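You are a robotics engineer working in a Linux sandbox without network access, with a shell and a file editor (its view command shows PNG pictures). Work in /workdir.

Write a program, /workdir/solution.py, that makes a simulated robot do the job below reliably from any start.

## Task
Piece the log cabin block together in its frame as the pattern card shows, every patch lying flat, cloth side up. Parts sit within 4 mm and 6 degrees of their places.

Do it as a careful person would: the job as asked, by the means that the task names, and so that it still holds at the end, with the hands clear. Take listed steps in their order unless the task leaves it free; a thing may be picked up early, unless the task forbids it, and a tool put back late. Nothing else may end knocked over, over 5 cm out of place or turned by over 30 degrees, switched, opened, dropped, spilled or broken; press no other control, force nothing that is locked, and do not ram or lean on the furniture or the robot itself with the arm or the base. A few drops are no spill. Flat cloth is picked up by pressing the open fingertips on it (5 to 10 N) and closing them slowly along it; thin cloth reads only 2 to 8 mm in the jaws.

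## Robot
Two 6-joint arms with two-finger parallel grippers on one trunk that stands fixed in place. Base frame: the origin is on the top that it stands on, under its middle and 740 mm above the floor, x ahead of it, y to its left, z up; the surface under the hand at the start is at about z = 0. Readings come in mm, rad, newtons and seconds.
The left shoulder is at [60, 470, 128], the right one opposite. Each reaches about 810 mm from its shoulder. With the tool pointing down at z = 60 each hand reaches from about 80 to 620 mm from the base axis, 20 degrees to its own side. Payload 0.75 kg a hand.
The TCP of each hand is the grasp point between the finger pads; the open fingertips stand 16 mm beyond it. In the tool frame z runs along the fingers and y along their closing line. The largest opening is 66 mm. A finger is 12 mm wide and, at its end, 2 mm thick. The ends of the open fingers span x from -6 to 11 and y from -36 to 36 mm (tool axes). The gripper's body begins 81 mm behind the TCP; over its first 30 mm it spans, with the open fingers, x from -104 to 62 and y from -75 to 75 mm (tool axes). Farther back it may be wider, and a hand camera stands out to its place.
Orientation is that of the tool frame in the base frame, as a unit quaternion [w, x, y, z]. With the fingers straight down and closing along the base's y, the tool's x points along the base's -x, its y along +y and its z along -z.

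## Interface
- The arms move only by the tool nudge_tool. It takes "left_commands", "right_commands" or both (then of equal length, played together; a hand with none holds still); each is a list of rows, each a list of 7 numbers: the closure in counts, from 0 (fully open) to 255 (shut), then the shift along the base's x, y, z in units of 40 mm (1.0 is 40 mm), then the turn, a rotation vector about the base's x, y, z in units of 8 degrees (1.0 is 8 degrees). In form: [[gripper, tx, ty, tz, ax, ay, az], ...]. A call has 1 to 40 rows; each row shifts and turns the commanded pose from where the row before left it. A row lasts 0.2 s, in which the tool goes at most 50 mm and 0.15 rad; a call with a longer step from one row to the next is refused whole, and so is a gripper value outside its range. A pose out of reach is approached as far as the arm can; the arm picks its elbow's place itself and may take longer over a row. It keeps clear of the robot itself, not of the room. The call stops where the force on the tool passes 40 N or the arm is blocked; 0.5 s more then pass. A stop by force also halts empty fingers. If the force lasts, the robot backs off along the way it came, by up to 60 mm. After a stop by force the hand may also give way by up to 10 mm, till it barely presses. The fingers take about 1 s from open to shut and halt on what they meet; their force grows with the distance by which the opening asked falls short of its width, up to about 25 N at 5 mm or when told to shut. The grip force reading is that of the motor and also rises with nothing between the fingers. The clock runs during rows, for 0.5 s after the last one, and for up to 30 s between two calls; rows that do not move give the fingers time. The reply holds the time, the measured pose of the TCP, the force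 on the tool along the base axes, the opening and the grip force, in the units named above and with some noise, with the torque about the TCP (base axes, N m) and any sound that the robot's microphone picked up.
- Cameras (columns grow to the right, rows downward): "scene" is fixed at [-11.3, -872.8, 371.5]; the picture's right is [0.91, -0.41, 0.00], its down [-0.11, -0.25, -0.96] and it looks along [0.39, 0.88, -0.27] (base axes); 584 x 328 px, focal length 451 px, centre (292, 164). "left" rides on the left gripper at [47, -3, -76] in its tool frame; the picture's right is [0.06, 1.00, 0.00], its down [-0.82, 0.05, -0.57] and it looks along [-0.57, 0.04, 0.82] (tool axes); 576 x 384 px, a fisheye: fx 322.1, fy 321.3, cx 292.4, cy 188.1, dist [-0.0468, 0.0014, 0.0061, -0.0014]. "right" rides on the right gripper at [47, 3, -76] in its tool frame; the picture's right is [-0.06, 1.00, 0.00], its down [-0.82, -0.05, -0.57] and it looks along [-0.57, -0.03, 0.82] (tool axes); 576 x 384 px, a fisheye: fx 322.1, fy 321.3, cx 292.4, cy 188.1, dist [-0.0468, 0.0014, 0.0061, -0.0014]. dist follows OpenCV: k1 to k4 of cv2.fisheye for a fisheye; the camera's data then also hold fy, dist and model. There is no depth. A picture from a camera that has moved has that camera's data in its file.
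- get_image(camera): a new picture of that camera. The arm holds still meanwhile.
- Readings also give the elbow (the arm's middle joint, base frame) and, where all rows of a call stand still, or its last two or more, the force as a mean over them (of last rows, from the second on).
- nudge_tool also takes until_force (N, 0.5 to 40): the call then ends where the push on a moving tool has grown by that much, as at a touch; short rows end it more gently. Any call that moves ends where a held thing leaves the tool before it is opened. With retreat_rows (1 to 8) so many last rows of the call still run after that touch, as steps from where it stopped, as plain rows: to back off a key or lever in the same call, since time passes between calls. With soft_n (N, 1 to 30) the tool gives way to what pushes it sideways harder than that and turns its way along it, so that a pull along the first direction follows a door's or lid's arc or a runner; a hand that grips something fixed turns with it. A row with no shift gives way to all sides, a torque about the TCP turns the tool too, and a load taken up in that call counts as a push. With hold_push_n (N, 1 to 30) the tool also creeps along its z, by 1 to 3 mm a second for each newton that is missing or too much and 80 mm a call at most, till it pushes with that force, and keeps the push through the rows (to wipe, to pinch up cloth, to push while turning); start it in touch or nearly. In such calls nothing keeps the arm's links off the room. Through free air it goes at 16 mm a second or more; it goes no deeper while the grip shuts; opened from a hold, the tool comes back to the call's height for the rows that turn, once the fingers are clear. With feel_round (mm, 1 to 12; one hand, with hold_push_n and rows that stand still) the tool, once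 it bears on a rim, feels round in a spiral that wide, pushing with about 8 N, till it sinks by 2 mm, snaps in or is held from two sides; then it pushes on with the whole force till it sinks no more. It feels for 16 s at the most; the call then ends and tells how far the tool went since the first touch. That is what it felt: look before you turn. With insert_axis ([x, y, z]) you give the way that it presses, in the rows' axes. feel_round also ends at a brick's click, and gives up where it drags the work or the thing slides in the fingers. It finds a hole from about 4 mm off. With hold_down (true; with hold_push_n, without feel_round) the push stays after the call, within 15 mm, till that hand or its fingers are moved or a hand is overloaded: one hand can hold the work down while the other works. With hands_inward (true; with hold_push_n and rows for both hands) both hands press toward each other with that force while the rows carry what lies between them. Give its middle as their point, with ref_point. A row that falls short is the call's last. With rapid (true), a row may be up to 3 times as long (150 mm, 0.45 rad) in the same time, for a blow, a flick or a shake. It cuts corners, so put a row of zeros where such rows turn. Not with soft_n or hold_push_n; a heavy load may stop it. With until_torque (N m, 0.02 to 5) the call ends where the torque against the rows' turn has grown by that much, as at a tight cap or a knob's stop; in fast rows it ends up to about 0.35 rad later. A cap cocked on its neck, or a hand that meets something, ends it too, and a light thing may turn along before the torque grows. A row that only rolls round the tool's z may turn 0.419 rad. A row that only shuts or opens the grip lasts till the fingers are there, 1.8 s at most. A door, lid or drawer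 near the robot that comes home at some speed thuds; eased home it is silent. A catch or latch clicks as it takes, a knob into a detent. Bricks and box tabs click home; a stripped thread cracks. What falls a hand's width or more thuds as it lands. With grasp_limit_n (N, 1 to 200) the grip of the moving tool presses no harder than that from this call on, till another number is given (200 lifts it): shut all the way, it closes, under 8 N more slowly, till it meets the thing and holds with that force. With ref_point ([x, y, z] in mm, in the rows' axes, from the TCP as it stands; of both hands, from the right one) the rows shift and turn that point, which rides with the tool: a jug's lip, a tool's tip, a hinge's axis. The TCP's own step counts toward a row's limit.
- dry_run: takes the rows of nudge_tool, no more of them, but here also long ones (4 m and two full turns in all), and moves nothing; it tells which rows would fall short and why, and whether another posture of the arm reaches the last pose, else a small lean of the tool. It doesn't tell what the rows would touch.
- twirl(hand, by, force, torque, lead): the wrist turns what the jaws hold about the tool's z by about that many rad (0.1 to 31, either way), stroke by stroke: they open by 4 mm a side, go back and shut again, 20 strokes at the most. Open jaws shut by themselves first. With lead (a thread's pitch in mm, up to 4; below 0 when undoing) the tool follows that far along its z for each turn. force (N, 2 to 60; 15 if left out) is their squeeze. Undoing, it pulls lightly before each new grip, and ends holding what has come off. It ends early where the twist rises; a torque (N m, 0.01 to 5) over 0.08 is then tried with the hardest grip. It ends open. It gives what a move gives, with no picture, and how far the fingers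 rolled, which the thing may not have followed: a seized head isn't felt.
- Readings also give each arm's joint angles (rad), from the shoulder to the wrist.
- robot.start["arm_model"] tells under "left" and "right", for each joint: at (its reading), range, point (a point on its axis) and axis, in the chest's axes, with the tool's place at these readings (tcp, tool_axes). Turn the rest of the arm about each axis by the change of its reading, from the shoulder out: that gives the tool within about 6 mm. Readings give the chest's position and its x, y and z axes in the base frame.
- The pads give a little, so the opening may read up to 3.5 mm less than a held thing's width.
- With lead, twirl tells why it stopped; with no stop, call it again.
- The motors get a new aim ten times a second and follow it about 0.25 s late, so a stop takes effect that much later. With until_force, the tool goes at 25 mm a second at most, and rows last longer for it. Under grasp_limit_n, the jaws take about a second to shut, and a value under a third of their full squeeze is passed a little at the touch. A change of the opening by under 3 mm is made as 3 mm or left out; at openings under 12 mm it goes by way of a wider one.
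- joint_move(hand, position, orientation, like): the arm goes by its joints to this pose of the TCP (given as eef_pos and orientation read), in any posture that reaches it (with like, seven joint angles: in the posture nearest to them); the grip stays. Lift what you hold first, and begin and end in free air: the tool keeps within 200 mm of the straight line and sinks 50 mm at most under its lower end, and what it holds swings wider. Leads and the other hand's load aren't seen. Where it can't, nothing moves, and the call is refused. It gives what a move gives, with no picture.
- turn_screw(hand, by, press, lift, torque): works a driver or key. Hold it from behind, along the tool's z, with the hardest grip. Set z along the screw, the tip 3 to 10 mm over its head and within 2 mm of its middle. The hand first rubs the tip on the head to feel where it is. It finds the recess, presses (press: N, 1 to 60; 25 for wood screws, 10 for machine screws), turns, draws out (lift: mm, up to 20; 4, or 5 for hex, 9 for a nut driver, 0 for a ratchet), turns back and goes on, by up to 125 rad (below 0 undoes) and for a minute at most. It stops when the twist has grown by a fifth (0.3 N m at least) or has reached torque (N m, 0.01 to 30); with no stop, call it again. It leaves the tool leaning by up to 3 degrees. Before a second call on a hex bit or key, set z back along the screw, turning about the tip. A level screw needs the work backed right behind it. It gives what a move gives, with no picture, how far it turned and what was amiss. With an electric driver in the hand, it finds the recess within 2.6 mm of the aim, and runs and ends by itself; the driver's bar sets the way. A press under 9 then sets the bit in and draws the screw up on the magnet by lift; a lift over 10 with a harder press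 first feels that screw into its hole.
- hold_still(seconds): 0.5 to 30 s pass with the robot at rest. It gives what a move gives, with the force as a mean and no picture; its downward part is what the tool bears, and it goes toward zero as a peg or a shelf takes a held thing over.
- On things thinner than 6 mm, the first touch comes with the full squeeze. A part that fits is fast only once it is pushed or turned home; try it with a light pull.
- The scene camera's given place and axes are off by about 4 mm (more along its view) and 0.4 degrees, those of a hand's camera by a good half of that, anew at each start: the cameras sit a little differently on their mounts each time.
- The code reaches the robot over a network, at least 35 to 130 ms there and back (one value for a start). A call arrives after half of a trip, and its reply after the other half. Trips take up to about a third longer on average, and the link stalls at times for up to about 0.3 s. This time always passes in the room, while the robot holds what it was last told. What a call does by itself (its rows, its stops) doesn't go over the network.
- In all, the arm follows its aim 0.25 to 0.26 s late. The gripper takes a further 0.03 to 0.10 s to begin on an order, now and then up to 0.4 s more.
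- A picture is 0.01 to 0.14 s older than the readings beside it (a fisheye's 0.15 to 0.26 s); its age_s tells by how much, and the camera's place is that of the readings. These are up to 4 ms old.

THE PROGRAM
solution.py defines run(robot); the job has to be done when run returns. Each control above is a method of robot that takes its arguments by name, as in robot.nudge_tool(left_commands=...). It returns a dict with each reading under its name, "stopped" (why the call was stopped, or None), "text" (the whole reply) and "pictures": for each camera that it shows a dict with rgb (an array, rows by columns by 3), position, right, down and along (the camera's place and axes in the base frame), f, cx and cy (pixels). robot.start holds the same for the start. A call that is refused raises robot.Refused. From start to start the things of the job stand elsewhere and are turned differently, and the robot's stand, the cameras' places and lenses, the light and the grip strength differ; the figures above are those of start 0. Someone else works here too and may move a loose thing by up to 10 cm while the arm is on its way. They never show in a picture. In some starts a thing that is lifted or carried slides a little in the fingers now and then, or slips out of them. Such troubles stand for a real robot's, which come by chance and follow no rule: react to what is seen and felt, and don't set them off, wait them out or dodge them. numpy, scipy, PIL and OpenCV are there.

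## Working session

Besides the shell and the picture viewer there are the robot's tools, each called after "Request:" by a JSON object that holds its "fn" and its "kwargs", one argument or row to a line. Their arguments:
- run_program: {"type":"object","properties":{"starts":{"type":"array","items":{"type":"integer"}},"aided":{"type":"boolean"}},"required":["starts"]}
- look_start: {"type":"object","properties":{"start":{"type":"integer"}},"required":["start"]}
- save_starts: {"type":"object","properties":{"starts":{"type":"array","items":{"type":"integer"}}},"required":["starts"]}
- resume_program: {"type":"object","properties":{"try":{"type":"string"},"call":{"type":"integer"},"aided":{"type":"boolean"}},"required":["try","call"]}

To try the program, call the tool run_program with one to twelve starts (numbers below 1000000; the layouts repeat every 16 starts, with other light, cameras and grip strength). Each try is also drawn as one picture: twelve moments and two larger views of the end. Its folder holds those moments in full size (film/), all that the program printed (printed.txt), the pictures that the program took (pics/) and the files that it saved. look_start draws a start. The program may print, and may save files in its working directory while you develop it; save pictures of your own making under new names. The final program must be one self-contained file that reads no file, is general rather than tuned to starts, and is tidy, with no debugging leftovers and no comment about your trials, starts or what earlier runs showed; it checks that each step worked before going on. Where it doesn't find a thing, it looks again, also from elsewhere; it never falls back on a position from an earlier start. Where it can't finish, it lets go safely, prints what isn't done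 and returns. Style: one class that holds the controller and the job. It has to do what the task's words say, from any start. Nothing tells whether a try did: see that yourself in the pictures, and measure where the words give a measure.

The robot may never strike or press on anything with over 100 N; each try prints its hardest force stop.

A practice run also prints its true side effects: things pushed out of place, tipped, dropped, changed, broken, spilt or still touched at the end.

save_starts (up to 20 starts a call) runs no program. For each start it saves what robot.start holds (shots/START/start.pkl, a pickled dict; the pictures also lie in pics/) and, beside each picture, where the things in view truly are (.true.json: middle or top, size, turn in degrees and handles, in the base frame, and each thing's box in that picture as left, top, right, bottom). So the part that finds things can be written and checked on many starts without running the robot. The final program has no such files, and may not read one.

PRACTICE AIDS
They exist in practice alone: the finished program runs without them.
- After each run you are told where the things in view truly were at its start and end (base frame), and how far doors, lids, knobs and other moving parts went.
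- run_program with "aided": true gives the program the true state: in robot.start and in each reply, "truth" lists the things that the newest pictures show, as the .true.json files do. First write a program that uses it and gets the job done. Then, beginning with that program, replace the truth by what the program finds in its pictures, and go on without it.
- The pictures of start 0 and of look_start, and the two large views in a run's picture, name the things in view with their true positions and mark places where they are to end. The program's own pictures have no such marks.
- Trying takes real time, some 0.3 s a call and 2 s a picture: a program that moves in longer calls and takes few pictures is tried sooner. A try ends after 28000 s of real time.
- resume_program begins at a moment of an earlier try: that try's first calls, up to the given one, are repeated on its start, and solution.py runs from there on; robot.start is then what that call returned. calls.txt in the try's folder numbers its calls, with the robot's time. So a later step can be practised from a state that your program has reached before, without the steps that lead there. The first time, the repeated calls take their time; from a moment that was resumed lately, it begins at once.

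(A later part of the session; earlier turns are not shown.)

View /workdir/pics/a.png

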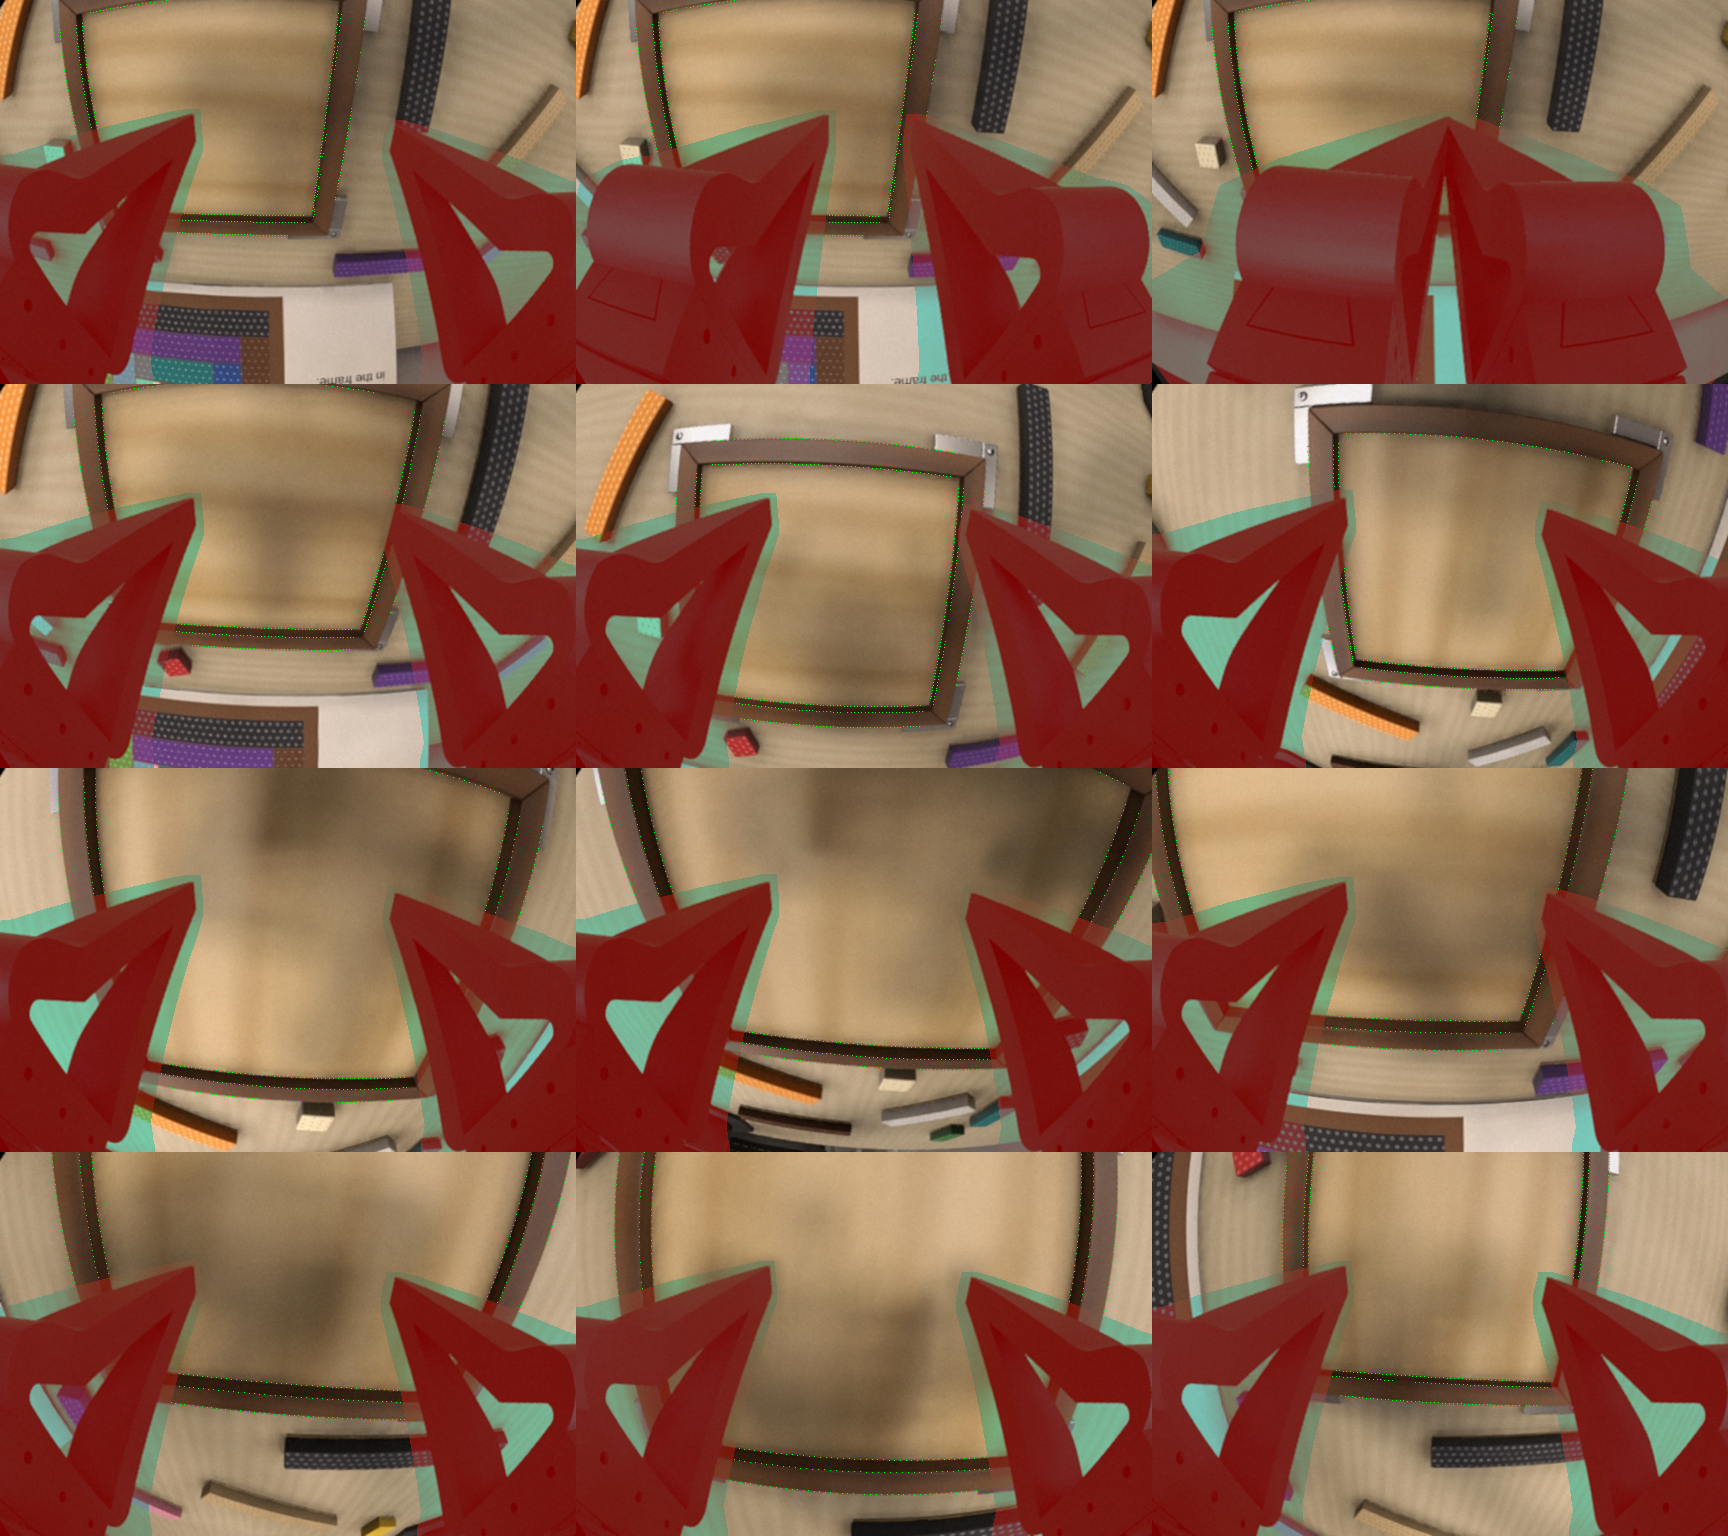

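```bash
cd /workdir; cat > dev/c2.py <<'E'
import numpy as np, pickle, time
from scipy.spatial.transform import Rotation as Ro
np.set_printoptions(suppress=True,linewidth=200,precision=1)
DOWN=np.diag([-1.,1.,-1.]); KK=[0,1,3,4,5,6]
def rot(v): return Ro.from_rotvec(v).as_matrix()
def log(R): return Ro.from_matrix(R).as_rotvec()
def tool(yaw,lean=0): return rot([0,0,np.radians(yaw)])@rot([0,-np.radians(lean),0])@DOWN
class Kin:
    def __init__(s,start,h):
        m=start['arm_model'][h]; k=KK; c=np.array(start['chest position']); s.h=h; s.sg=1 if h=='right' else -1
        s.at=np.array(m['at'])[k]; s.P=np.array(m['point'])[k]+c; s.A=np.array(m['axis'])[k]; s.A/=np.linalg.norm(s.A,axis=1)[:,None]
        s.tcp=np.array(m['tcp'])+c; u,_,v=np.linalg.svd(np.array(m['tool_axes']).T); s.R=u@v; s.rng=np.array(m['range'])[k]
    def fk(s,q):
        R=np.eye(3); t=np.zeros(3); P=[];A=[]
        for i in range(6):
            p=R@s.P[i]+t; a=R@s.A[i]; P.append(p);A.append(a)
            r=rot(a*(q[i]-s.at[i])); R=r@R; t=r@(t-p)+p
        p=R@s.tcp+t; P=np.array(P);A=np.array(A)
        return p,R@s.R,np.vstack([np.cross(A,p-P).T,A.T]),P,A
    def aik(s,p,R):
        w=p-199.7*R[:,2]-s.P[1]; a=np.arctan2(w[1],w[0]); r=np.hypot(w[0],w[1]); d=np.hypot(r,w[2])
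        if d>600 or d<130: return None
        L1,L2=305.9,300.; up=np.arctan2(r,w[2])-np.arccos((L1*L1+d*d-L2*L2)/(2*L1*d)); e=np.pi-np.arccos((L1*L1+L2*L2-d*d)/(2*L1*L2))
        F=rot([0,0,a])@rot([0,up+e,0]); M=F.T@R
        q5=np.arccos(M[2,2]); q4=np.arctan2(M[1,2],M[0,2]); q6=np.arctan2(M[2,1],-M[2,0])
        q=np.array([s.sg*a,up-0.19595,e+0.19595,s.sg*q4,q5,s.sg*q6])
        if (q<s.rng[:,0]+0.08).any() or (q>s.rng[:,1]-0.08).any(): return None
        return q
    def ik(s,p,R,q):
        q=np.array(q,float)
        for _ in range(30):
            a,B,J,_,_=s.fk(q); e=np.r_[p-a,log(R@B.T)]
            q+=np.linalg.solve(J,e)
            if np.abs(e).max()<1e-5: break
        return q
H=np.array([4,15,7,4,5,4])*1e-3
class X:
    def __init__(s,robot):
        s.r=robot; s.last=robot.start; s.log=[('start',None,robot.start)]
        s.K={h:Kin(robot.start,h) for h in('left','right')}; s.grip={'left':0,'right':0}
        s.cmd={h:(s.pose(h)[0],DOWN) for h in s.K}; s.qc={h:s.K[h].ik(*s.cmd[h],s.q(h)) for h in s.K}
        s.lag={h:np.array([H,-H])+s.q(h)-s.qc[h] for h in s.K}   # row 0: moving down, row 1: moving up
    def pose(s,h):
        q=s.last[h+'_orientation']
        return np.array(s.last[h+'_eef_pos'],float),Ro.from_quat([q[1],q[2],q[3],q[0]]).as_matrix()
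    def q(s,h):
        q=np.array(s.last[h+'_joint angles'])[KK]; p,R=s.pose(h); a,B,J,_,_=s.K[h].fk(q); W=np.array([10,10,10,1200,1200,1200.])
        return q+np.linalg.lstsq(np.vstack([J*W[:,None],np.eye(6)*2500]),np.r_[np.r_[p-a,log(R@B.T)]*W,np.zeros(6)],rcond=None)[0]
    def play(s,h,qs,still=1,**kw):
        rows=[]; p0,R0=s.cmd[h]
        for q in qs:
            p,R=s.K[h].fk(q)[:2]; w=log(R@R0.T); n=int(max(1,np.ceil(np.linalg.norm(p-p0)/48),np.ceil(np.linalg.norm(w)/0.147)))
            rows+=[[s.grip[h],*((p-p0)/n/40).tolist(),*(np.degrees(w)/n/8).tolist()]]*n; p0,R0=p,R
        rows+=[[s.grip[h],0,0,0,0,0,0]]*still
        for i in range(0,len(rows),40): s.last=s.r.nudge_tool(**{h+'_commands':rows[i:i+40]},**kw)
        s.cmd[h]=(p0,R0); s.qc[h]=qs[-1].copy()
        s.log.append(('move',dict(h=h,qc=s.qc[h].copy(),q=s.q(h),grip=s.grip[h]),{k:v for k,v in s.last.items() if k!='pictures'}))
        if s.last['stopped']: print('STOP',s.last['stopped'])
    def go(s,h,qd,far=True,tol=1e-3,still=1,step=40,**kw):
        q0=s.q(h); d=qd-q0; up=(d>0).astype(int); lag=s.lag[h]; j=np.arange(6); mv=np.abs(d)>tol
        qc=np.where(mv,qd-lag[up,j],s.qc[h]); qa=np.where(mv,q0-lag[up,j],s.qc[h])
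        p0,R0=s.K[h].fk(q0)[:2]; p,R=s.K[h].fk(qd)[:2]
        n=int(np.ceil(max(np.linalg.norm(p-p0)/step,np.abs(d).max()/0.125,np.linalg.norm(log(R@R0.T))/0.125)))
        t=np.r_[np.arange(1,n)/n,1-0.35/n,1-0.1/n,1] if far else np.arange(1,n+2)/(n+1)
        s.play(h,[qa+(qc-qa)*k for k in t],still,**kw)
        q=s.q(h); m=q-q0; seen=q-s.qc[h]
        for k in j:
            if mv[k] and m[k]*np.sign(d[k])>0.7e-3:
                if far: lag[:,k]+=seen[k]-lag[up[k],k]
                else: lag[up[k],k]=seen[k]
            elif mv[k]: lag[up[k],k]=seen[k]-np.sign(d[k])*1e-3
            lag[0,k]=max(lag[0,k],seen[k]); lag[1,k]=min(lag[1,k],seen[k])
        a,B=s.K[h].fk(q)[:2]
        print(h[0],'far' if far else '   ','t %.1f'%s.last['t'],'d',d*1e3,'e',(q-qd)*1e3,'lag',seen*1e3,'xyz',a-p)
    def pic(s,h,tag=''):
        r=s.r.get_image(camera=h); s.log.append(('pic',dict(h=h,tag=tag,q=s.q(h),qc=s.qc[h].copy(),last={k:v for k,v in s.last.items() if k!='pictures'}),r)); return r
    def save(s): pickle.dump(s.log,open('log.pkl','wb'))
BODY=np.array([(x,y,z) for x in(-104,62) for y in(-75,75) for z in(-81,-160)]+[(0,0,16)],float)
E
cat > dev/e2.py <<'E'
def run(robot):
    x=X(robot); rs=np.random.RandomState(1)
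    F=np.array([t['centre'] for t in robot.start['truth'] if t['name']=='block frame'][0])
    def park(h):
        sg=-x.K[h].sg; p=x.pose(h)[0]; x.go(h,x.K[h].aik(np.array([280,sg*430,300.]),tool(-sg*20)))
    try:
        park('right'); park('left')
        for h in('left','right'):
            K=x.K[h]; Q=[]
            while len(Q)<20:
                R=tool(rs.uniform(-180,180),rs.uniform(-30,15)); ray=R@np.array([-0.45,0,0.89]); cam=F+np.r_[rs.uniform(-40,40,2),0]-ray*rs.uniform(150,330)
                p=cam-R@[47,0,-76]; q=K.aik(p,R); B=BODY@R.T+p
                if q is None or p[2]<60 or B[:,0].max()>505+0.4*B[:,2].min() or B[:,0].min()<90: continue
                Q.append(q)
            Q.sort(key=lambda q:q[5])
            for i,q in enumerate(Q):
                p0=x.pose(h)[0]; p,R=K.fk(q)[:2]
                x.go(h,q)
                if i%5==0:
                    x.go(h,q,far=False); x.go(h,q,far=False); x.pic(h,'a')
                    q2=K.ik(p+np.r_[rs.uniform(-4,4,2),0],R,q); x.go(h,q2,far=False); x.go(h,q2,far=False); x.pic(h,'b')
                    q2=K.ik(K.fk(q2)[0]-[0,0,12],R,q); x.go(h,q2,far=False,step=6)
                x.pic(h,'c')
            park(h)
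    finally: x.save()
E
cat dev/c2.py dev/e2.py > solution.py; python3 - <<'E'
import pickle
exec(open('/workdir/dev/c2.py').read())
st=pickle.load(open('/workdir/shots/0/start.pkl','rb'))
for h in('left','right'):
    K=Kin(st,h)
    for y,l in[(0,0),(70,20),(-90,-25)]:
        p=np.array([330,-K.sg*100,100.]);R=tool(y,l);q=K.aik(p,R); a,B=K.fk(q)[:2]; print(h,q.round(2).tolist(),a-p,log(B@R.T)*1e3)
E
```

```text
left [0.94, 0.39, 1.46, -0.0, 1.29, 0.94] [0.  0.1 0. ] [-0.  -0.7  0.9]
left [1.05, 0.55, 1.25, -0.26, 1.58, 2.3] [-0.1  0.1  0. ] [ 0.6 -0.5  0.9]
left [1.03, 0.67, 1.06, -0.22, 1.79, -0.54] [ 0.1 -0.  -0. ] [-0.8 -0.3  0.8]
right [0.94, 0.39, 1.46, 0.0, 1.29, 0.94] [ 0.  -0.1 -0. ] [ 0.  -0.8 -0.7]
right [0.89, 0.2, 1.79, 0.15, 0.82, -0.41] [ 0.1  0.  -0. ] [ 0.9 -0.  -0.7]
right [0.81, 0.21, 1.8, 0.4, 0.84, 2.16] [-0.1 -0.  -0.1] [-0.8  0.3 -0.6]
```

Request:
{"fn": "run_program", "kwargs": {
  "starts": [0,1,5,9],
  "aided": true
}}

```text
start 0: the program ran to its end; ended at 178 s after 142 calls; force stops 0; side effects: none; picture: runs/004_start0/film.png
truly, at the start (base frame, mm): red patch square middle [516.0, -73.0, 9.0], turned -160.0 degrees; cream patch square middle [390.0, -148.0, 9.0], turned 84.0 degrees; yellow patch strip middle [220.0, 389.0, 9.0], turned 78.0 degrees; green patch strip middle [499.0, -381.0, 9.0], turned -113.0 degrees; teal patch strip middle [531.0, -273.0, 9.0], turned -98.0 degrees; pink patch strip middle [525.0, 365.0, 9.0], turned -39.0 degrees; white patch strip middle [439.0, -254.0, 9.0], turned 38.0 degrees; blue patch strip middle [372.0, 520.0, 9.0], turned -153.0 degrees; purple patch strip middle [531.0, 208.0, 9.0], turned 91.0 degrees; orange patch strip middle [256.0, -180.0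, 9.0], turned -30.0 degrees; beige patch strip middle [363.0, 319.0, 9.0], turned -30.0 degrees; brown patch strip middle [269.0, -359.0, 9.0], turned 177.0 degrees; black patch strip middle [261.0, 176.0, 9.0], turned 2.0 degrees; block frame middle [360.0, 5.0, 9.0], turned -90.0 degrees; pattern card middle [676.0, 16.0, 133.0], turned -90.0 degrees
truly, at the end (base frame, mm): red patch square middle [516.0, -73.0, 9.0], turned -160.0 degrees; cream patch square middle [390.0, -148.0, 9.0], turned 84.0 degrees; yellow patch strip middle [220.0, 389.0, 9.0], turned 78.0 degrees; green patch strip middle [499.0, -381.0, 9.0], turned -113.0 degrees; teal patch strip middle [531.0, -273.0, 9.0], turned -98.0 degrees; pink patch strip middle [525.0, 365.0, 9.0], turned -39.0 degrees; white patch strip middle [439.0, -254.0, 9.0], turned 38.0 degrees; blue patch strip middle [372.0, 520.0, 9.0], turned -153.0 degrees; purple patch strip middle [531.0, 208.0, 9.0], turned 91.0 degrees; orange patch strip middle [256.0, -180.0, 9.0], turned -30.0 degrees; beige patch strip middle [363.0, 319.0, 9.0], turned -30.0 degrees; brown patch strip middle [269.0, -359.0, 9.0], turned 177.0 degrees; black patch strip middle [261.0, 176.0, 9.0], turned 2.0 degrees
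] e [ 0.5  2.4 -0.3  0.8  0.4 -3.2] lag [ 5.5  7.3  3.7 -0.7 11.3  5.4] xyz [-0.4  0.2 -1.2]
r     t 146.4 d [ -0.5  -2.6  40.6  -0.9 -40.6   4.5] e [ 0.1  1.4 -7.6  0.7  9.  -1.5] lag [  5.1  33.2 -13.4  -0.9  20.3  -0.4] xyz [-0.3 -0.1  1.5]
r far t 148.1 d [  4.3 127.9 -89.1  38.5   6.3 183.3] e [ 1.  -4.6  9.1 -0.2 -5.9  1.6] lag [ 1.2  0.9 12.8 -2.7  5.   1.2] xyz [-0.7 -0.4 -0.2]
r far t 150.0 d [ 110.6 -155.3  183.9 -210.5 -168.7  156.2] e [-3.   5.3 -4.3  4.2 -6.7 -6. ] lag [-1.9 33.9 -8.6  5.6 13.5 -4.8] xyz [ 1.5  1.8 -1.4]
r far t 152.0 d [  45.9 -279.9  332.    12.7    2.2  157.7] e [ 0.5 -5.6 -2.1  1.6 12.3 -0.8] lag [ -1.4  28.4 -10.8   3.1   9.5  -5.6] xyz [-1.  -1.9  2.9]
r far t 153.8 d [   5.6  106.8 -269.9   99.7  207.1    5.7] e [ 2.4  4.3 -5.5 -6.   2.6  5.1] lag [ 1.   4.9  0.9 -2.9 12.1 -0.5] xyz [ 0.3  0.8 -0.2]
r far t 155.9 d [-299.5  384.2 -259.9  327.6    7.    26.6] e [ 3.  -4.2 11.4 -6.4 -4.   4.4] lag [ 9.3  0.7 12.2 -9.2  8.2  3.9] xyz [-1.2 -1.2 -1.3]
r     t 157.2 d [ -3.    4.2 -11.4   6.4   4.   -4.4] e [-1.1  6.1 -9.3  2.7  3.   1.5] lag [ 8.3  6.7  2.9 -6.6 11.2 11.2] xyz [ 0.7  1.  -0.4]
r     t 158.5 d [ 1.1 -6.1  9.3 -2.7 -3.  -1.5] e [ -0.9   5.8  -2.3   7.3 -12.6  -3.5] lag [ 3.1 34.3 -7.2  2.1 11.9  7.8] xyz [ 0.8  2.9 -2.3]
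r     t 159.8 d [-3.6 -5.1  1.  -7.8 14.2 -0.8] e [ -2.3  -2.3   2.6  -5.8 -10.   -3.3] lag [ 6.  33.  -3.6 -2.7  1.2  3.7] xyz [2.8 0.  0. ]
r     t 161.0 d [ 2.3  2.3 -2.6  5.8 10.   3.3] e [-1.4 -2.6  4.3 -0.1  1.7 -0.9] lag [ 0.7  4.1  7.2 -6.7  2.8  2.8] xyz [ 0.  -1.3  0.2]
r     t 162.7 d [  1.4   8.9  24.3   0.2 -35.6  -7.2] e [-0.7 -1.5  5.7  5.  -2.5 -4.1] lag [-0.   1.6 -1.5 -1.5  9.4  3.7] xyz [-0.9 -0.2 -0.6]
r far t 165.0 d [ 228.4  -48.6  -71.1 -481.6   38.   471.7] e [ 0.1  4.9 -7.4  4.7  9.1 -5.7] lag [ 0.1 37.9  0.9  3.2 11.9 -2.9] xyz [-1.1 -0.  -0.7]
r far t 167.3 d [-200.6   59.2 -315.4  438.5  193.3  154.9] e [ 1.2  2.  -0.8 -7.9 -1.6  2.5] lag [ 7.3  8.6  0.  -9.9 10.3 -0.5] xyz [ 1.   0.  -1.2]
r far t 169.6 d [-21.    4.9   6.4 -93.1 -68.  555.8] e [ -1.7   7.3 -13.    4.5   9.6   1. ] lag [  5.6  16.  -22.7  -0.2  26.5   0.6] xyz [ 0.1 -0.  -0.2]
r far t 171.8 d [  51.2 -201.4  453.4  -21.8 -478.1  529.1] e [-0.  -7.1  5.2 -1.8 -1.7 -3.6] lag [ -0.4  40.2 -18.6  -1.9  24.8  -3. ] xyz [-0.1 -0.9  2.3]
r far t 178.1 d [ -852.1 -1009.7   758.    -82.4   573.8 -3043.9] e [ -0.1 -30.7   6.5   5.  -11.4   7.2] lag [  5.5   9.4 -12.    3.1   6.8   5.1] xyz [-4.   0.2  4.9]

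start 1: the program ran to its end; ended at 168 s after 141 calls; force stops 0; side effects: none; picture: runs/004_start1/film.png
truly, at the start (base frame, mm): red patch square middle [397.0, 136.0, 9.0], turned -163.0 degrees; cream patch square middle [248.0, -490.0, 9.0], turned 178.0 degrees; yellow patch strip middle [477.0, 89.0, 9.0], turned -42.0 degrees; green patch strip middle [329.0, -507.0, 9.0], turned -2.0 degrees; teal patch strip middle [449.0, -271.0, 9.0], turned 76.0 degrees; pink patch strip middle [384.0, 367.0, 9.0], turned 5.0 degrees; white patch strip middle [298.0, -247.0, 9.0], turned -3.0 degrees; blue patch strip middle [240.0, 196.0, 9.0], turned 133.0 degrees; purple patch strip middle [213.0, 335.0, 9.0], turned -29.0 degrees; orange patch strip middle [511.0, -489.0, 9.0], turned -105.0 degrees; beige patch strip middle [430.0, 248.0, 9.0], turned -14.0 degrees; brown patch strip middle [276.0, -348.0, 9.0], turned -14.0 degrees; black patch strip middle [261.0, 63.0, 9.0], turned -3.0 degrees; block frame middle [360.0, -95.0, 9.0], turned -90.0 degrees; pattern card middle [675.0, -101.0, 133.0], turned -94.0 degrees
truly, at the end (base frame, mm): red patch square middle [397.0, 136.0, 9.0], turned -163.0 degrees; cream patch square middle [248.0, -490.0, 9.0], turned 178.0 degrees; yellow patch strip middle [477.0, 89.0, 9.0], turned -42.0 degrees; green patch strip middle [329.0, -507.0, 9.0], turned -2.0 degrees; teal patch strip middle [449.0, -271.0, 9.0], turned 76.0 degrees; pink patch strip middle [384.0, 367.0, 9.0], turned 5.0 degrees; white patch strip middle [298.0, -247.0, 9.0], turned -3.0 degrees; blue patch strip middle [240.0, 196.0, 9.0], turned 133.0 degrees; purple patch strip middle [213.0, 335.0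, 9.0], turned -29.0 degrees; orange patch strip middle [511.0, -489.0, 9.0], turned -105.0 degrees; beige patch strip middle [430.0, 248.0, 9.0], turned -14.0 degrees; brown patch strip middle [276.0, -348.0, 9.0], turned -14.0 degrees; black patch strip middle [261.0, 63.0, 9.0], turned -3.0 degrees
4.2  4.4  9.   3.9  0.4  3.4] xyz [0.7 0.2 0.3]
r     t 134.4 d [  0.1   1.9  38.    1.9 -37.4   0.1] e [ 1.2 11.6 -5.   4.   0.8 -3.9] lag [ -2.9  16.  -17.4   0.7  14.3  -0.4] xyz [-0.4  1.7 -4.1]
r far t 137.9 d [-150.   147.5 -137.4  335.   266.  1088.7] e [ -0.2  -3.  -14.7  -4.1  10.1   4.1] lag [ 3.1 13.  -5.7 -3.4 10.5  0.6] xyz [1.4 0.  5.1]
r far t 140.2 d [ 145.9 -260.7  508.5 -172.9 -592.2  340.4] e [-0.5  1.  14.9  0.9 -2.7 -3.9] lag [ -5.2  33.7 -17.2   0.6  21.7  -3.3] xyz [-2.2 -3.1 -4.5]
r far t 141.9 d [ 129.1 -232.7  210.8 -173.4  -95.7  152.1] e [ -2.6  -5.4   8.3   5.6 -12.4  -5.3] lag [-7.8 28.3 -8.9  6.2  9.3 -8.6] xyz [-0.1  0.  -0.3]
r far t 144.3 d [-240.2  289.8 -227.   396.9   61.3  200.1] e [  1.5  -0.8 -12.5  -6.2   9.7   2.5] lag [ 1.5  7.9  5.1 -3.2  5.1 -6.1] xyz [1.3 1.  3.6]
r far t 146.4 d [ 290.5  -35.8   23.7 -479.9  -48.5  373.1] e [  3.2   3.   17.9   6.9 -15.9   4. ] lag [-3.1 30.5 -3.4  6.9  3.2 -2.1] xyz [-3.7 -0.9 -6.6]
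r     t 147.6 d [ -3.2  -3.  -17.9  -6.9  15.9  -4. ] e [ -5.5   2.2 -20.2  -3.7  15.9  -6.9] lag [-0.8 32.6  2.8  3.2  5.1 -2.2] xyz [4.2 0.8 4.9]
r     t 148.8 d [  5.5  -2.2  20.2   3.7 -15.9   6.9] e [-0.2  0.9 -6.4 -4.1  4.7  0.2] lag [-3.3 33.5 -9.8 -0.9  9.8 -2. ] xyz [1.2 0.5 1.5]
r     t 150.1 d [-0.9 -7.6 17.2  3.8 -8.9 -0.5] e [ 2.9 -3.6  3.3 -3.5 -1.3  5.5] lag [-1.3 29.9 -6.5 -5.3  8.5  3.1] xyz [-0.8 -0.1  0.8]
r     t 151.2 d [-2.9  3.6 -3.3  3.5  1.3 -5.5] e [ 2.5 -3.4  5.4  5.3 -5.3  0.6] lag [ 1.7  7.5  8.2 -1.  -0.1  3.6] xyz [-2.1  0.6 -0.2]
r     t 152.9 d [ -2.5  17.9  14.   -7.4 -28.2   5.4] e [-4.1 -3.3  2.   0.5  2.5 -8.6] lag [ -1.4   3.2  -4.5   3.7  11.  -10.6] xyz [ 1.1 -1.8  0.9]
r far t 155.2 d [-207.   139.5 -608.7  249.2  429.1  258. ] e [  1.5  12.  -19.9   1.   15.7   7.5] lag [  0.1  15.2 -10.8  -0.   14.5  -4.1] xyz [-0.2  1.3 -0.2]
r far t 157.1 d [-56.5 -56.6  87.6  22.6 -80.4 237.7] e [  1.5  -1.    5.7  -3.6 -15.8   1. ] lag [  1.6  40.9 -18.7  -3.7  10.9  -3.2] xyz [ 1.3  1.5 -1.1]
r far t 159.2 d [   4.6  -85.4  484.1   47.3 -489.7  280.6] e [-1.2 -9.3 12.2 -0.1 -0.2  3.5] lag [-1.5 31.6 -6.5 -3.7 10.7  0.3] xyz [-1.6 -2.7  0.7]
r far t 161.8 d [ 135.3  250.  -851.5 -151.9  775.3  298.2] e [ -4.9  18.  -28.7   3.4  20.9  -3.4] lag [ -6.3  22.9 -21.5   4.3  19.4  -3. ] xyz [ 2.  -0.5 -1.1]
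r far t 167.9 d [ -798.5 -1093.5  1114.3    -1.9   -34.4 -2907.1] e [  1.8 -31.6  23.5  -2.2 -25.7 -13.6] lag [ -2.7  17.9 -11.7   2.1   5.8  -1.3] xyz [-3.2 -0.6  0.2]

start 5: the program ran to its end; ended at 174 s after 142 calls; force stops 0; side effects: none; picture: runs/004_start5/film.png
truly, at the start (base frame, mm): red patch square middle [246.0, 269.0, 9.0], turned 34.0 degrees; cream patch square middle [128.0, -193.0, 9.0], turned -164.0 degrees; yellow patch strip middle [336.0, 396.0, 9.0], turned -52.0 degrees; green patch strip middle [466.0, -210.0, 9.0], turned -137.0 degrees; teal patch strip middle [476.0, -35.0, 9.0], turned 83.0 degrees; pink patch strip middle [463.0, 169.0, 9.0], turned 81.0 degrees; white patch strip middle [312.0, -157.0, 9.0], turned -13.0 degrees; blue patch strip middle [349.0, 256.0, 9.0], turned -155.0 degrees; purple patch strip middle [471.0, 450.0, 9.0], turned 14.0 degrees; orange patch strip middle [210.0, -325.0, 9.0], turned -139.0 degrees; beige patch strip middle [117.0, 284.0, 9.0], turned 171.0 degrees; brown patch strip middle [339.0, -367.0, 9.0], turned 95.0 degrees; black patch strip middle [228.0, 171.0, 9.0], turned 1.0 degrees; block frame middle [310.0, 5.0, 9.0], turned -90.0 degrees; pattern card middle [641.0, 29.0, 133.0], turned -95.0 degrees
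truly, at the end (base frame, mm): red patch square middle [246.0, 269.0, 9.0], turned 34.0 degrees; cream patch square middle [128.0, -193.0, 9.0], turned -164.0 degrees; yellow patch strip middle [336.0, 396.0, 9.0], turned -52.0 degrees; green patch strip middle [466.0, -210.0, 9.0], turned -137.0 degrees; teal patch strip middle [476.0, -35.0, 9.0], turned 83.0 degrees; pink patch strip middle [463.0, 169.0, 9.0], turned 81.0 degrees; white patch strip middle [312.0, -157.0, 9.0], turned -13.0 degrees; blue patch strip middle [349.0, 256.0, 9.0], turned -155.0 degrees; purple patch strip middle [471.0, 450.0, 9.0], turned 14.0 degrees; orange patch strip middle [210.0, -325.0, 9.0], turned -139.0 degrees; beige patch strip middle [117.0, 284.0, 9.0], turned 171.0 degrees; brown patch strip middle [339.0, -367.0, 9.0], turned 95.0 degrees; black patch strip middle [228.0, 171.0, 9.0], turned 1.0 degrees
 26.   5.   1.9 12.9 -7. ] xyz [-0.4 -0.8 -1.2]
r     t 142.1 d [  0.1  10.1  22.6   0.  -36.3  -2.4] e [ 1.2  0.3  1.2  1.9 -6.8  1.6] lag [-4.1 -0.2 -7.9  3.8 13.8 -5.4] xyz [-0.4  1.3 -0.3]
r far t 143.8 d [106.   22.1 -23.8 -44.1 -37.  239.9] e [ 2.1 -2.2  0.9 -0.1  3.7 -5.9] lag [ -4.7  -2.4   5.8   5.9  17.5 -16.7] xyz [-1.2 -0.5  0.6]
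r far t 145.8 d [ -28.1 -221.3   71.6  -82.5  144.7  387.7] e [ 0.2 -3.9 -3.  -0.7 -6.   3.6] lag [  3.3  19.9 -10.1   5.3  10.3 -13.1] xyz [0.7 1.5 3. ]
r far t 148.4 d [   5.2  561.5 -800.5  137.2  519.    51. ] e [ 1.4 12.7 -8.2 -3.3  1.2  5.8] lag [-3.1  6.4 -5.3 -2.2 11.5 -7.3] xyz [ 0.5  1.4 -4.3]
r far t 151.7 d [ 113.7  -33.5  216.1 -272.9 -215.5 1221.2] e [ 1.2 -1.8  7.6 -2.9  4.7 -3.1] lag [ -1.9  30.8 -10.6  -1.   17.4 -10.4] xyz [-0.8 -2.4 -1.1]
r far t 153.9 d [-209.2  -27.5 -159.4  435.9   84.4  103.4] e [  0.2   7.9 -13.7  -3.    2.6   8.8] lag [  6.2  38.7 -11.4  -8.2  18.8  -1.6] xyz [ 1.4  1.6 -0.1]
r     t 155.1 d [-0.2 -7.9 13.7  3.  -2.6 -8.8] e [-2.3 -3.3  7.5  4.  -0.7 -3.1] lag [  3.7  35.4 -16.8  -4.2  19.2   0.7] xyz [-0.2 -1.2 -0.4]
r     t 156.2 d [ 2.3  3.3 -7.5 -4.   0.7  3.1] e [-0.4 -3.3  5.9  1.8 -4.2 -1.6] lag [-2.   9.2 -5.5 -2.2 15.8 -3.2] xyz [-0.3 -0.2  0. ]
r     t 157.5 d [ -0.6 -16.   27.4  -1.9  -9.5  -2.1] e [ 1.6  2.9 -9.1 -0.5  6.4  2.5] lag [ -1.1  38.3 -25.9  -2.7  25.6   3.2] xyz [-0.5  0.6  1.2]
r     t 158.7 d [-1.6 -2.9  9.1  0.5 -6.4 -2.5] e [-1.2  1.5 -1.4 -0.8  2.8 -3.5] lag [  5.   39.8 -27.3  -3.   28.4   0.7] xyz [ 0.6 -0.5 -0.4]
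r     t 160.1 d [  1.2  -6.2  49.6   0.6 -45.5  -4.9] e [-0.   1.2 -1.5 -0.2  3.4  4.9] lag [ -2.1  41.  -28.8  -2.7  31.8   5.6] xyz [-0.1 -0.3 -0.2]
r far t 161.9 d [   9.3  247.1 -281.1 -106.6   57.    17.6] e [ 1.   1.2 -2.3 -0.5 -0.5  0.1] lag [-1.1  9.4 -7.8 -3.2 15.3 -3.1] xyz [-0.2  0.6  0. ]
r far t 164.2 d [ -30.4 -222.1  215.5    5.4  -70.1  561.3] e [-0.8  1.4  1.8 -1.3 -2.  -1.3] lag [  5.2  43.6 -29.3  -6.1  29.3  -4.5] xyz [ 0.7 -0.2 -1.3]
r far t 165.8 d [ -68.4   24.5 -163.9  117.4   -9.8   48.2] e [  2.    7.2 -17.3  -7.4  -0.5   6.1] lag [  7.2  17.9 -23.2 -13.5  28.7   1.6] xyz [1.8 2.1 1.5]
r far t 168.0 d [  12.4 -222.   511.2 -110.1 -340.4  387.5] e [ -0.8 -18.4  29.6  10.1  -2.9  -6.4] lag [ -0.7  32.3 -17.   -1.9  25.8  -4.8] xyz [-4.6 -4.6 -0.4]
r far t 174.3 d [ -826.6  -828.8   525.9  -101.1   607.8 -3015.8] e [ -4.1 -18.5  -2.2   5.4  -0.5  -6.3] lag [  2.4  13.9 -19.2   3.5   9.4  -1.3] xyz [-2.8 -0.4  4.7]

start 9: the program ran to its end; ended at 169 s after 142 calls; force stops 0; side effects: none; picture: runs/004_start9/film.png
truly, at the start (base frame, mm): red patch square middle [322.0, 357.0, 9.0], turned 72.0 degrees; cream patch square middle [589.0, -236.0, 9.0], turned 124.0 degrees; yellow patch strip middle [495.0, 223.0, 9.0], turned -15.0 degrees; green patch strip middle [92.0, -128.0, 9.0], turned 165.0 degrees; teal patch strip middle [111.0, -281.0, 9.0], turned -112.0 degrees; pink patch strip middle [460.0, 455.0, 9.0], turned -172.0 degrees; white patch strip middle [168.0, -112.0, 9.0], turned -83.0 degrees; blue patch strip middle [286.0, 237.0, 9.0], turned 8.0 degrees; purple patch strip middle [211.0, 362.0, 9.0], turned 4.0 degrees; orange patch strip middle [441.0, -392.0, 9.0], turned -44.0 degrees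; beige patch strip middle [395.0, 298.0, 9.0], turned -3.0 degrees; brown patch strip middle [416.0, -174.0, 9.0], turned 160.0 degrees; black patch strip middle [386.0, 159.0, 9.0], turned -2.0 degrees; block frame middle [360.0, 5.0, 9.0], turned -90.0 degrees; pattern card middle [671.0, 86.0, 133.0], turned -95.0 degrees
truly, at the end (base frame, mm): red patch square middle [322.0, 357.0, 9.0], turned 72.0 degrees; cream patch square middle [589.0, -236.0, 9.0], turned 124.0 degrees; yellow patch strip middle [495.0, 223.0, 9.0], turned -15.0 degrees; green patch strip middle [92.0, -128.0, 9.0], turned 165.0 degrees; teal patch strip middle [111.0, -281.0, 9.0], turned -112.0 degrees; pink patch strip middle [460.0, 455.0, 9.0], turned -172.0 degrees; white patch strip middle [168.0, -112.0, 9.0], turned -83.0 degrees; blue patch strip middle [286.0, 237.0, 9.0], turned 8.0 degrees; purple patch strip middle [211.0, 362.0, 9.0], turned 4.0 degrees; orange patch strip middle [441.0, -392.0, 9.0], turned -44.0 degrees; beige patch strip middle [395.0, 298.0, 9.0], turned -3.0 degrees; brown patch strip middle [416.0, -174.0, 9.0], turned 160.0 degrees; black patch strip middle [386.0, 159.0, 9.0], turned -2.0 degrees
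39.1 -27.2   0.2  29.7  -1.1] xyz [0.2 1.  0.2]
r     t 138.9 d [  0.   -3.8  47.4  -1.2 -42.5   6.6] e [ -1.1  -6.8   8.4   0.9 -11.9  -3.7] lag [  2.3  33.3 -19.8   2.8  18.8  -6.7] xyz [0.6 0.3 1.1]
r far t 140.6 d [   5.5  136.2 -105.1   38.3   27.1  185.6] e [-2.4 -4.3  9.9  1.8 -7.8  0.6] lag [-2.3  5.9 -6.6 -0.9 11.  -6.1] xyz [ 0.7 -0.8 -0.6]
r far t 142.4 d [ 114.  -155.6  183.2 -212.4 -166.7  157.2] e [ 1.2  3.  -4.2 -2.5  6.1 -4. ] lag [ -1.   32.  -14.1   3.   17.1 -10.2] xyz [-0.2 -0.2 -0.3]
r far t 144.2 d [  41.6 -277.6  331.8   19.4  -10.6  155.7] e [ -0.    3.  -15.7   4.5   7.4  -3.8] lag [ -1.1  35.  -29.8   1.1  24.5 -13.9] xyz [-0.1  2.4  3.3]
r far t 146.0 d [   6.2   98.3 -256.4   96.7  212.1    8.7] e [  2.7  -7.7  20.6  -3.8 -12.1  10.3] lag [ 1.6  4.2 -5.9 -2.7 12.4 -3.7] xyz [-1.1 -1.8 -2.5]
r far t 147.9 d [-299.8  396.1 -285.9  325.4   21.6   21.5] e [ 1.9  1.7  0.6 -4.4  5.   8.4] lag [ 7.6  5.9 -5.2 -7.1 17.4  4.7] xyz [-0.9 -1.  -1.2]
r     t 149.1 d [-1.9 -1.7 -0.6  4.4 -5.  -8.4] e [-3.2  1.6 -8.5  2.6  5.1 -2.4] lag [  4.5  30.5 -14.4  -4.5  22.5   8. ] xyz [1.5 0.1 1.8]
r     t 150.2 d [ 3.2 -1.6  8.5 -2.6 -5.1  2.4] e [-3.6  1.1 -0.3  2.7 -4.4 -2.5] lag [ -0.1  32.7 -14.7   2.   19.1   2.2] xyz [ 1.8  0.1 -0.5]
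r     t 151.4 d [-0.9 -0.4 -1.1 -3.1  6.1 -1.7] e [ 1.4  0.5 -4.5 -3.3 -5.6 -1.3] lag [ 0.4 32.8 -9.7 -0.3 11.8  6.7] xyz [1.  1.7 0.7]
r     t 152.6 d [-1.4 -0.5  4.5  3.3  5.6  1.3] e [-1.6 -0.4 -4.   2.7  0.3 -1.7] lag [  2.9  31.9 -18.7  -1.9  11.1  -0.5] xyz [0.8 0.6 1.5]
r     t 154.2 d [  1.6   6.7  32.7  -2.6 -34.2  -6.5] e [ 0.2 -5.2 11.   0.7 -8.  -4.9] lag [-0.9  0.8 -8.7  0.4 11.1  1.8] xyz [-0.6 -0.4 -0.5]
r far t 156.4 d [ 227.5  -44.8  -76.5 -477.3   43.6  472.3] e [ -0.2   8.3 -17.3   4.5  13.9 -17.7] lag [ -1.2  42.  -26.    5.   25.  -19.1] xyz [-0.5  0.7  0.5]
r far t 158.6 d [-200.3   56.1 -305.9  438.7  188.7  167. ] e [  2.6  35.9 -56.9 -10.4  24.8  23. ] lag [  5.2  45.  -82.9  -7.7  49.8   3.9] xyz [ 2.5  2.5 -3.6]
r far t 160.8 d [-22.4 -28.9  62.6 -90.7 -94.5 535.3] e [ 1.4 -8.1 -0.1  5.1  6.7 -4.3] lag [  6.6  69.7 -83.   -0.3  56.5  -0.5] xyz [-2.4 -0.4  4.6]
r far t 163.0 d [  48.1 -186.2  440.9  -22.4 -475.4  534.4] e [ -2.6 -24.5  47.5  -5.5 -20.3  -2.3] lag [  0.2  45.3 -35.5  -5.8  36.2  -2.7] xyz [-0.8 -6.4 -1.9]
r far t 169.2 d [ -849.5  -992.3   715.6   -78.7   592.4 -3045.2] e [  0.4 -29.1   9.4   9.  -19.8   1.1] lag [  4.4  16.2 -26.1   3.3  16.4   1.7] xyz [-2.6  1.4  3.8]
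```

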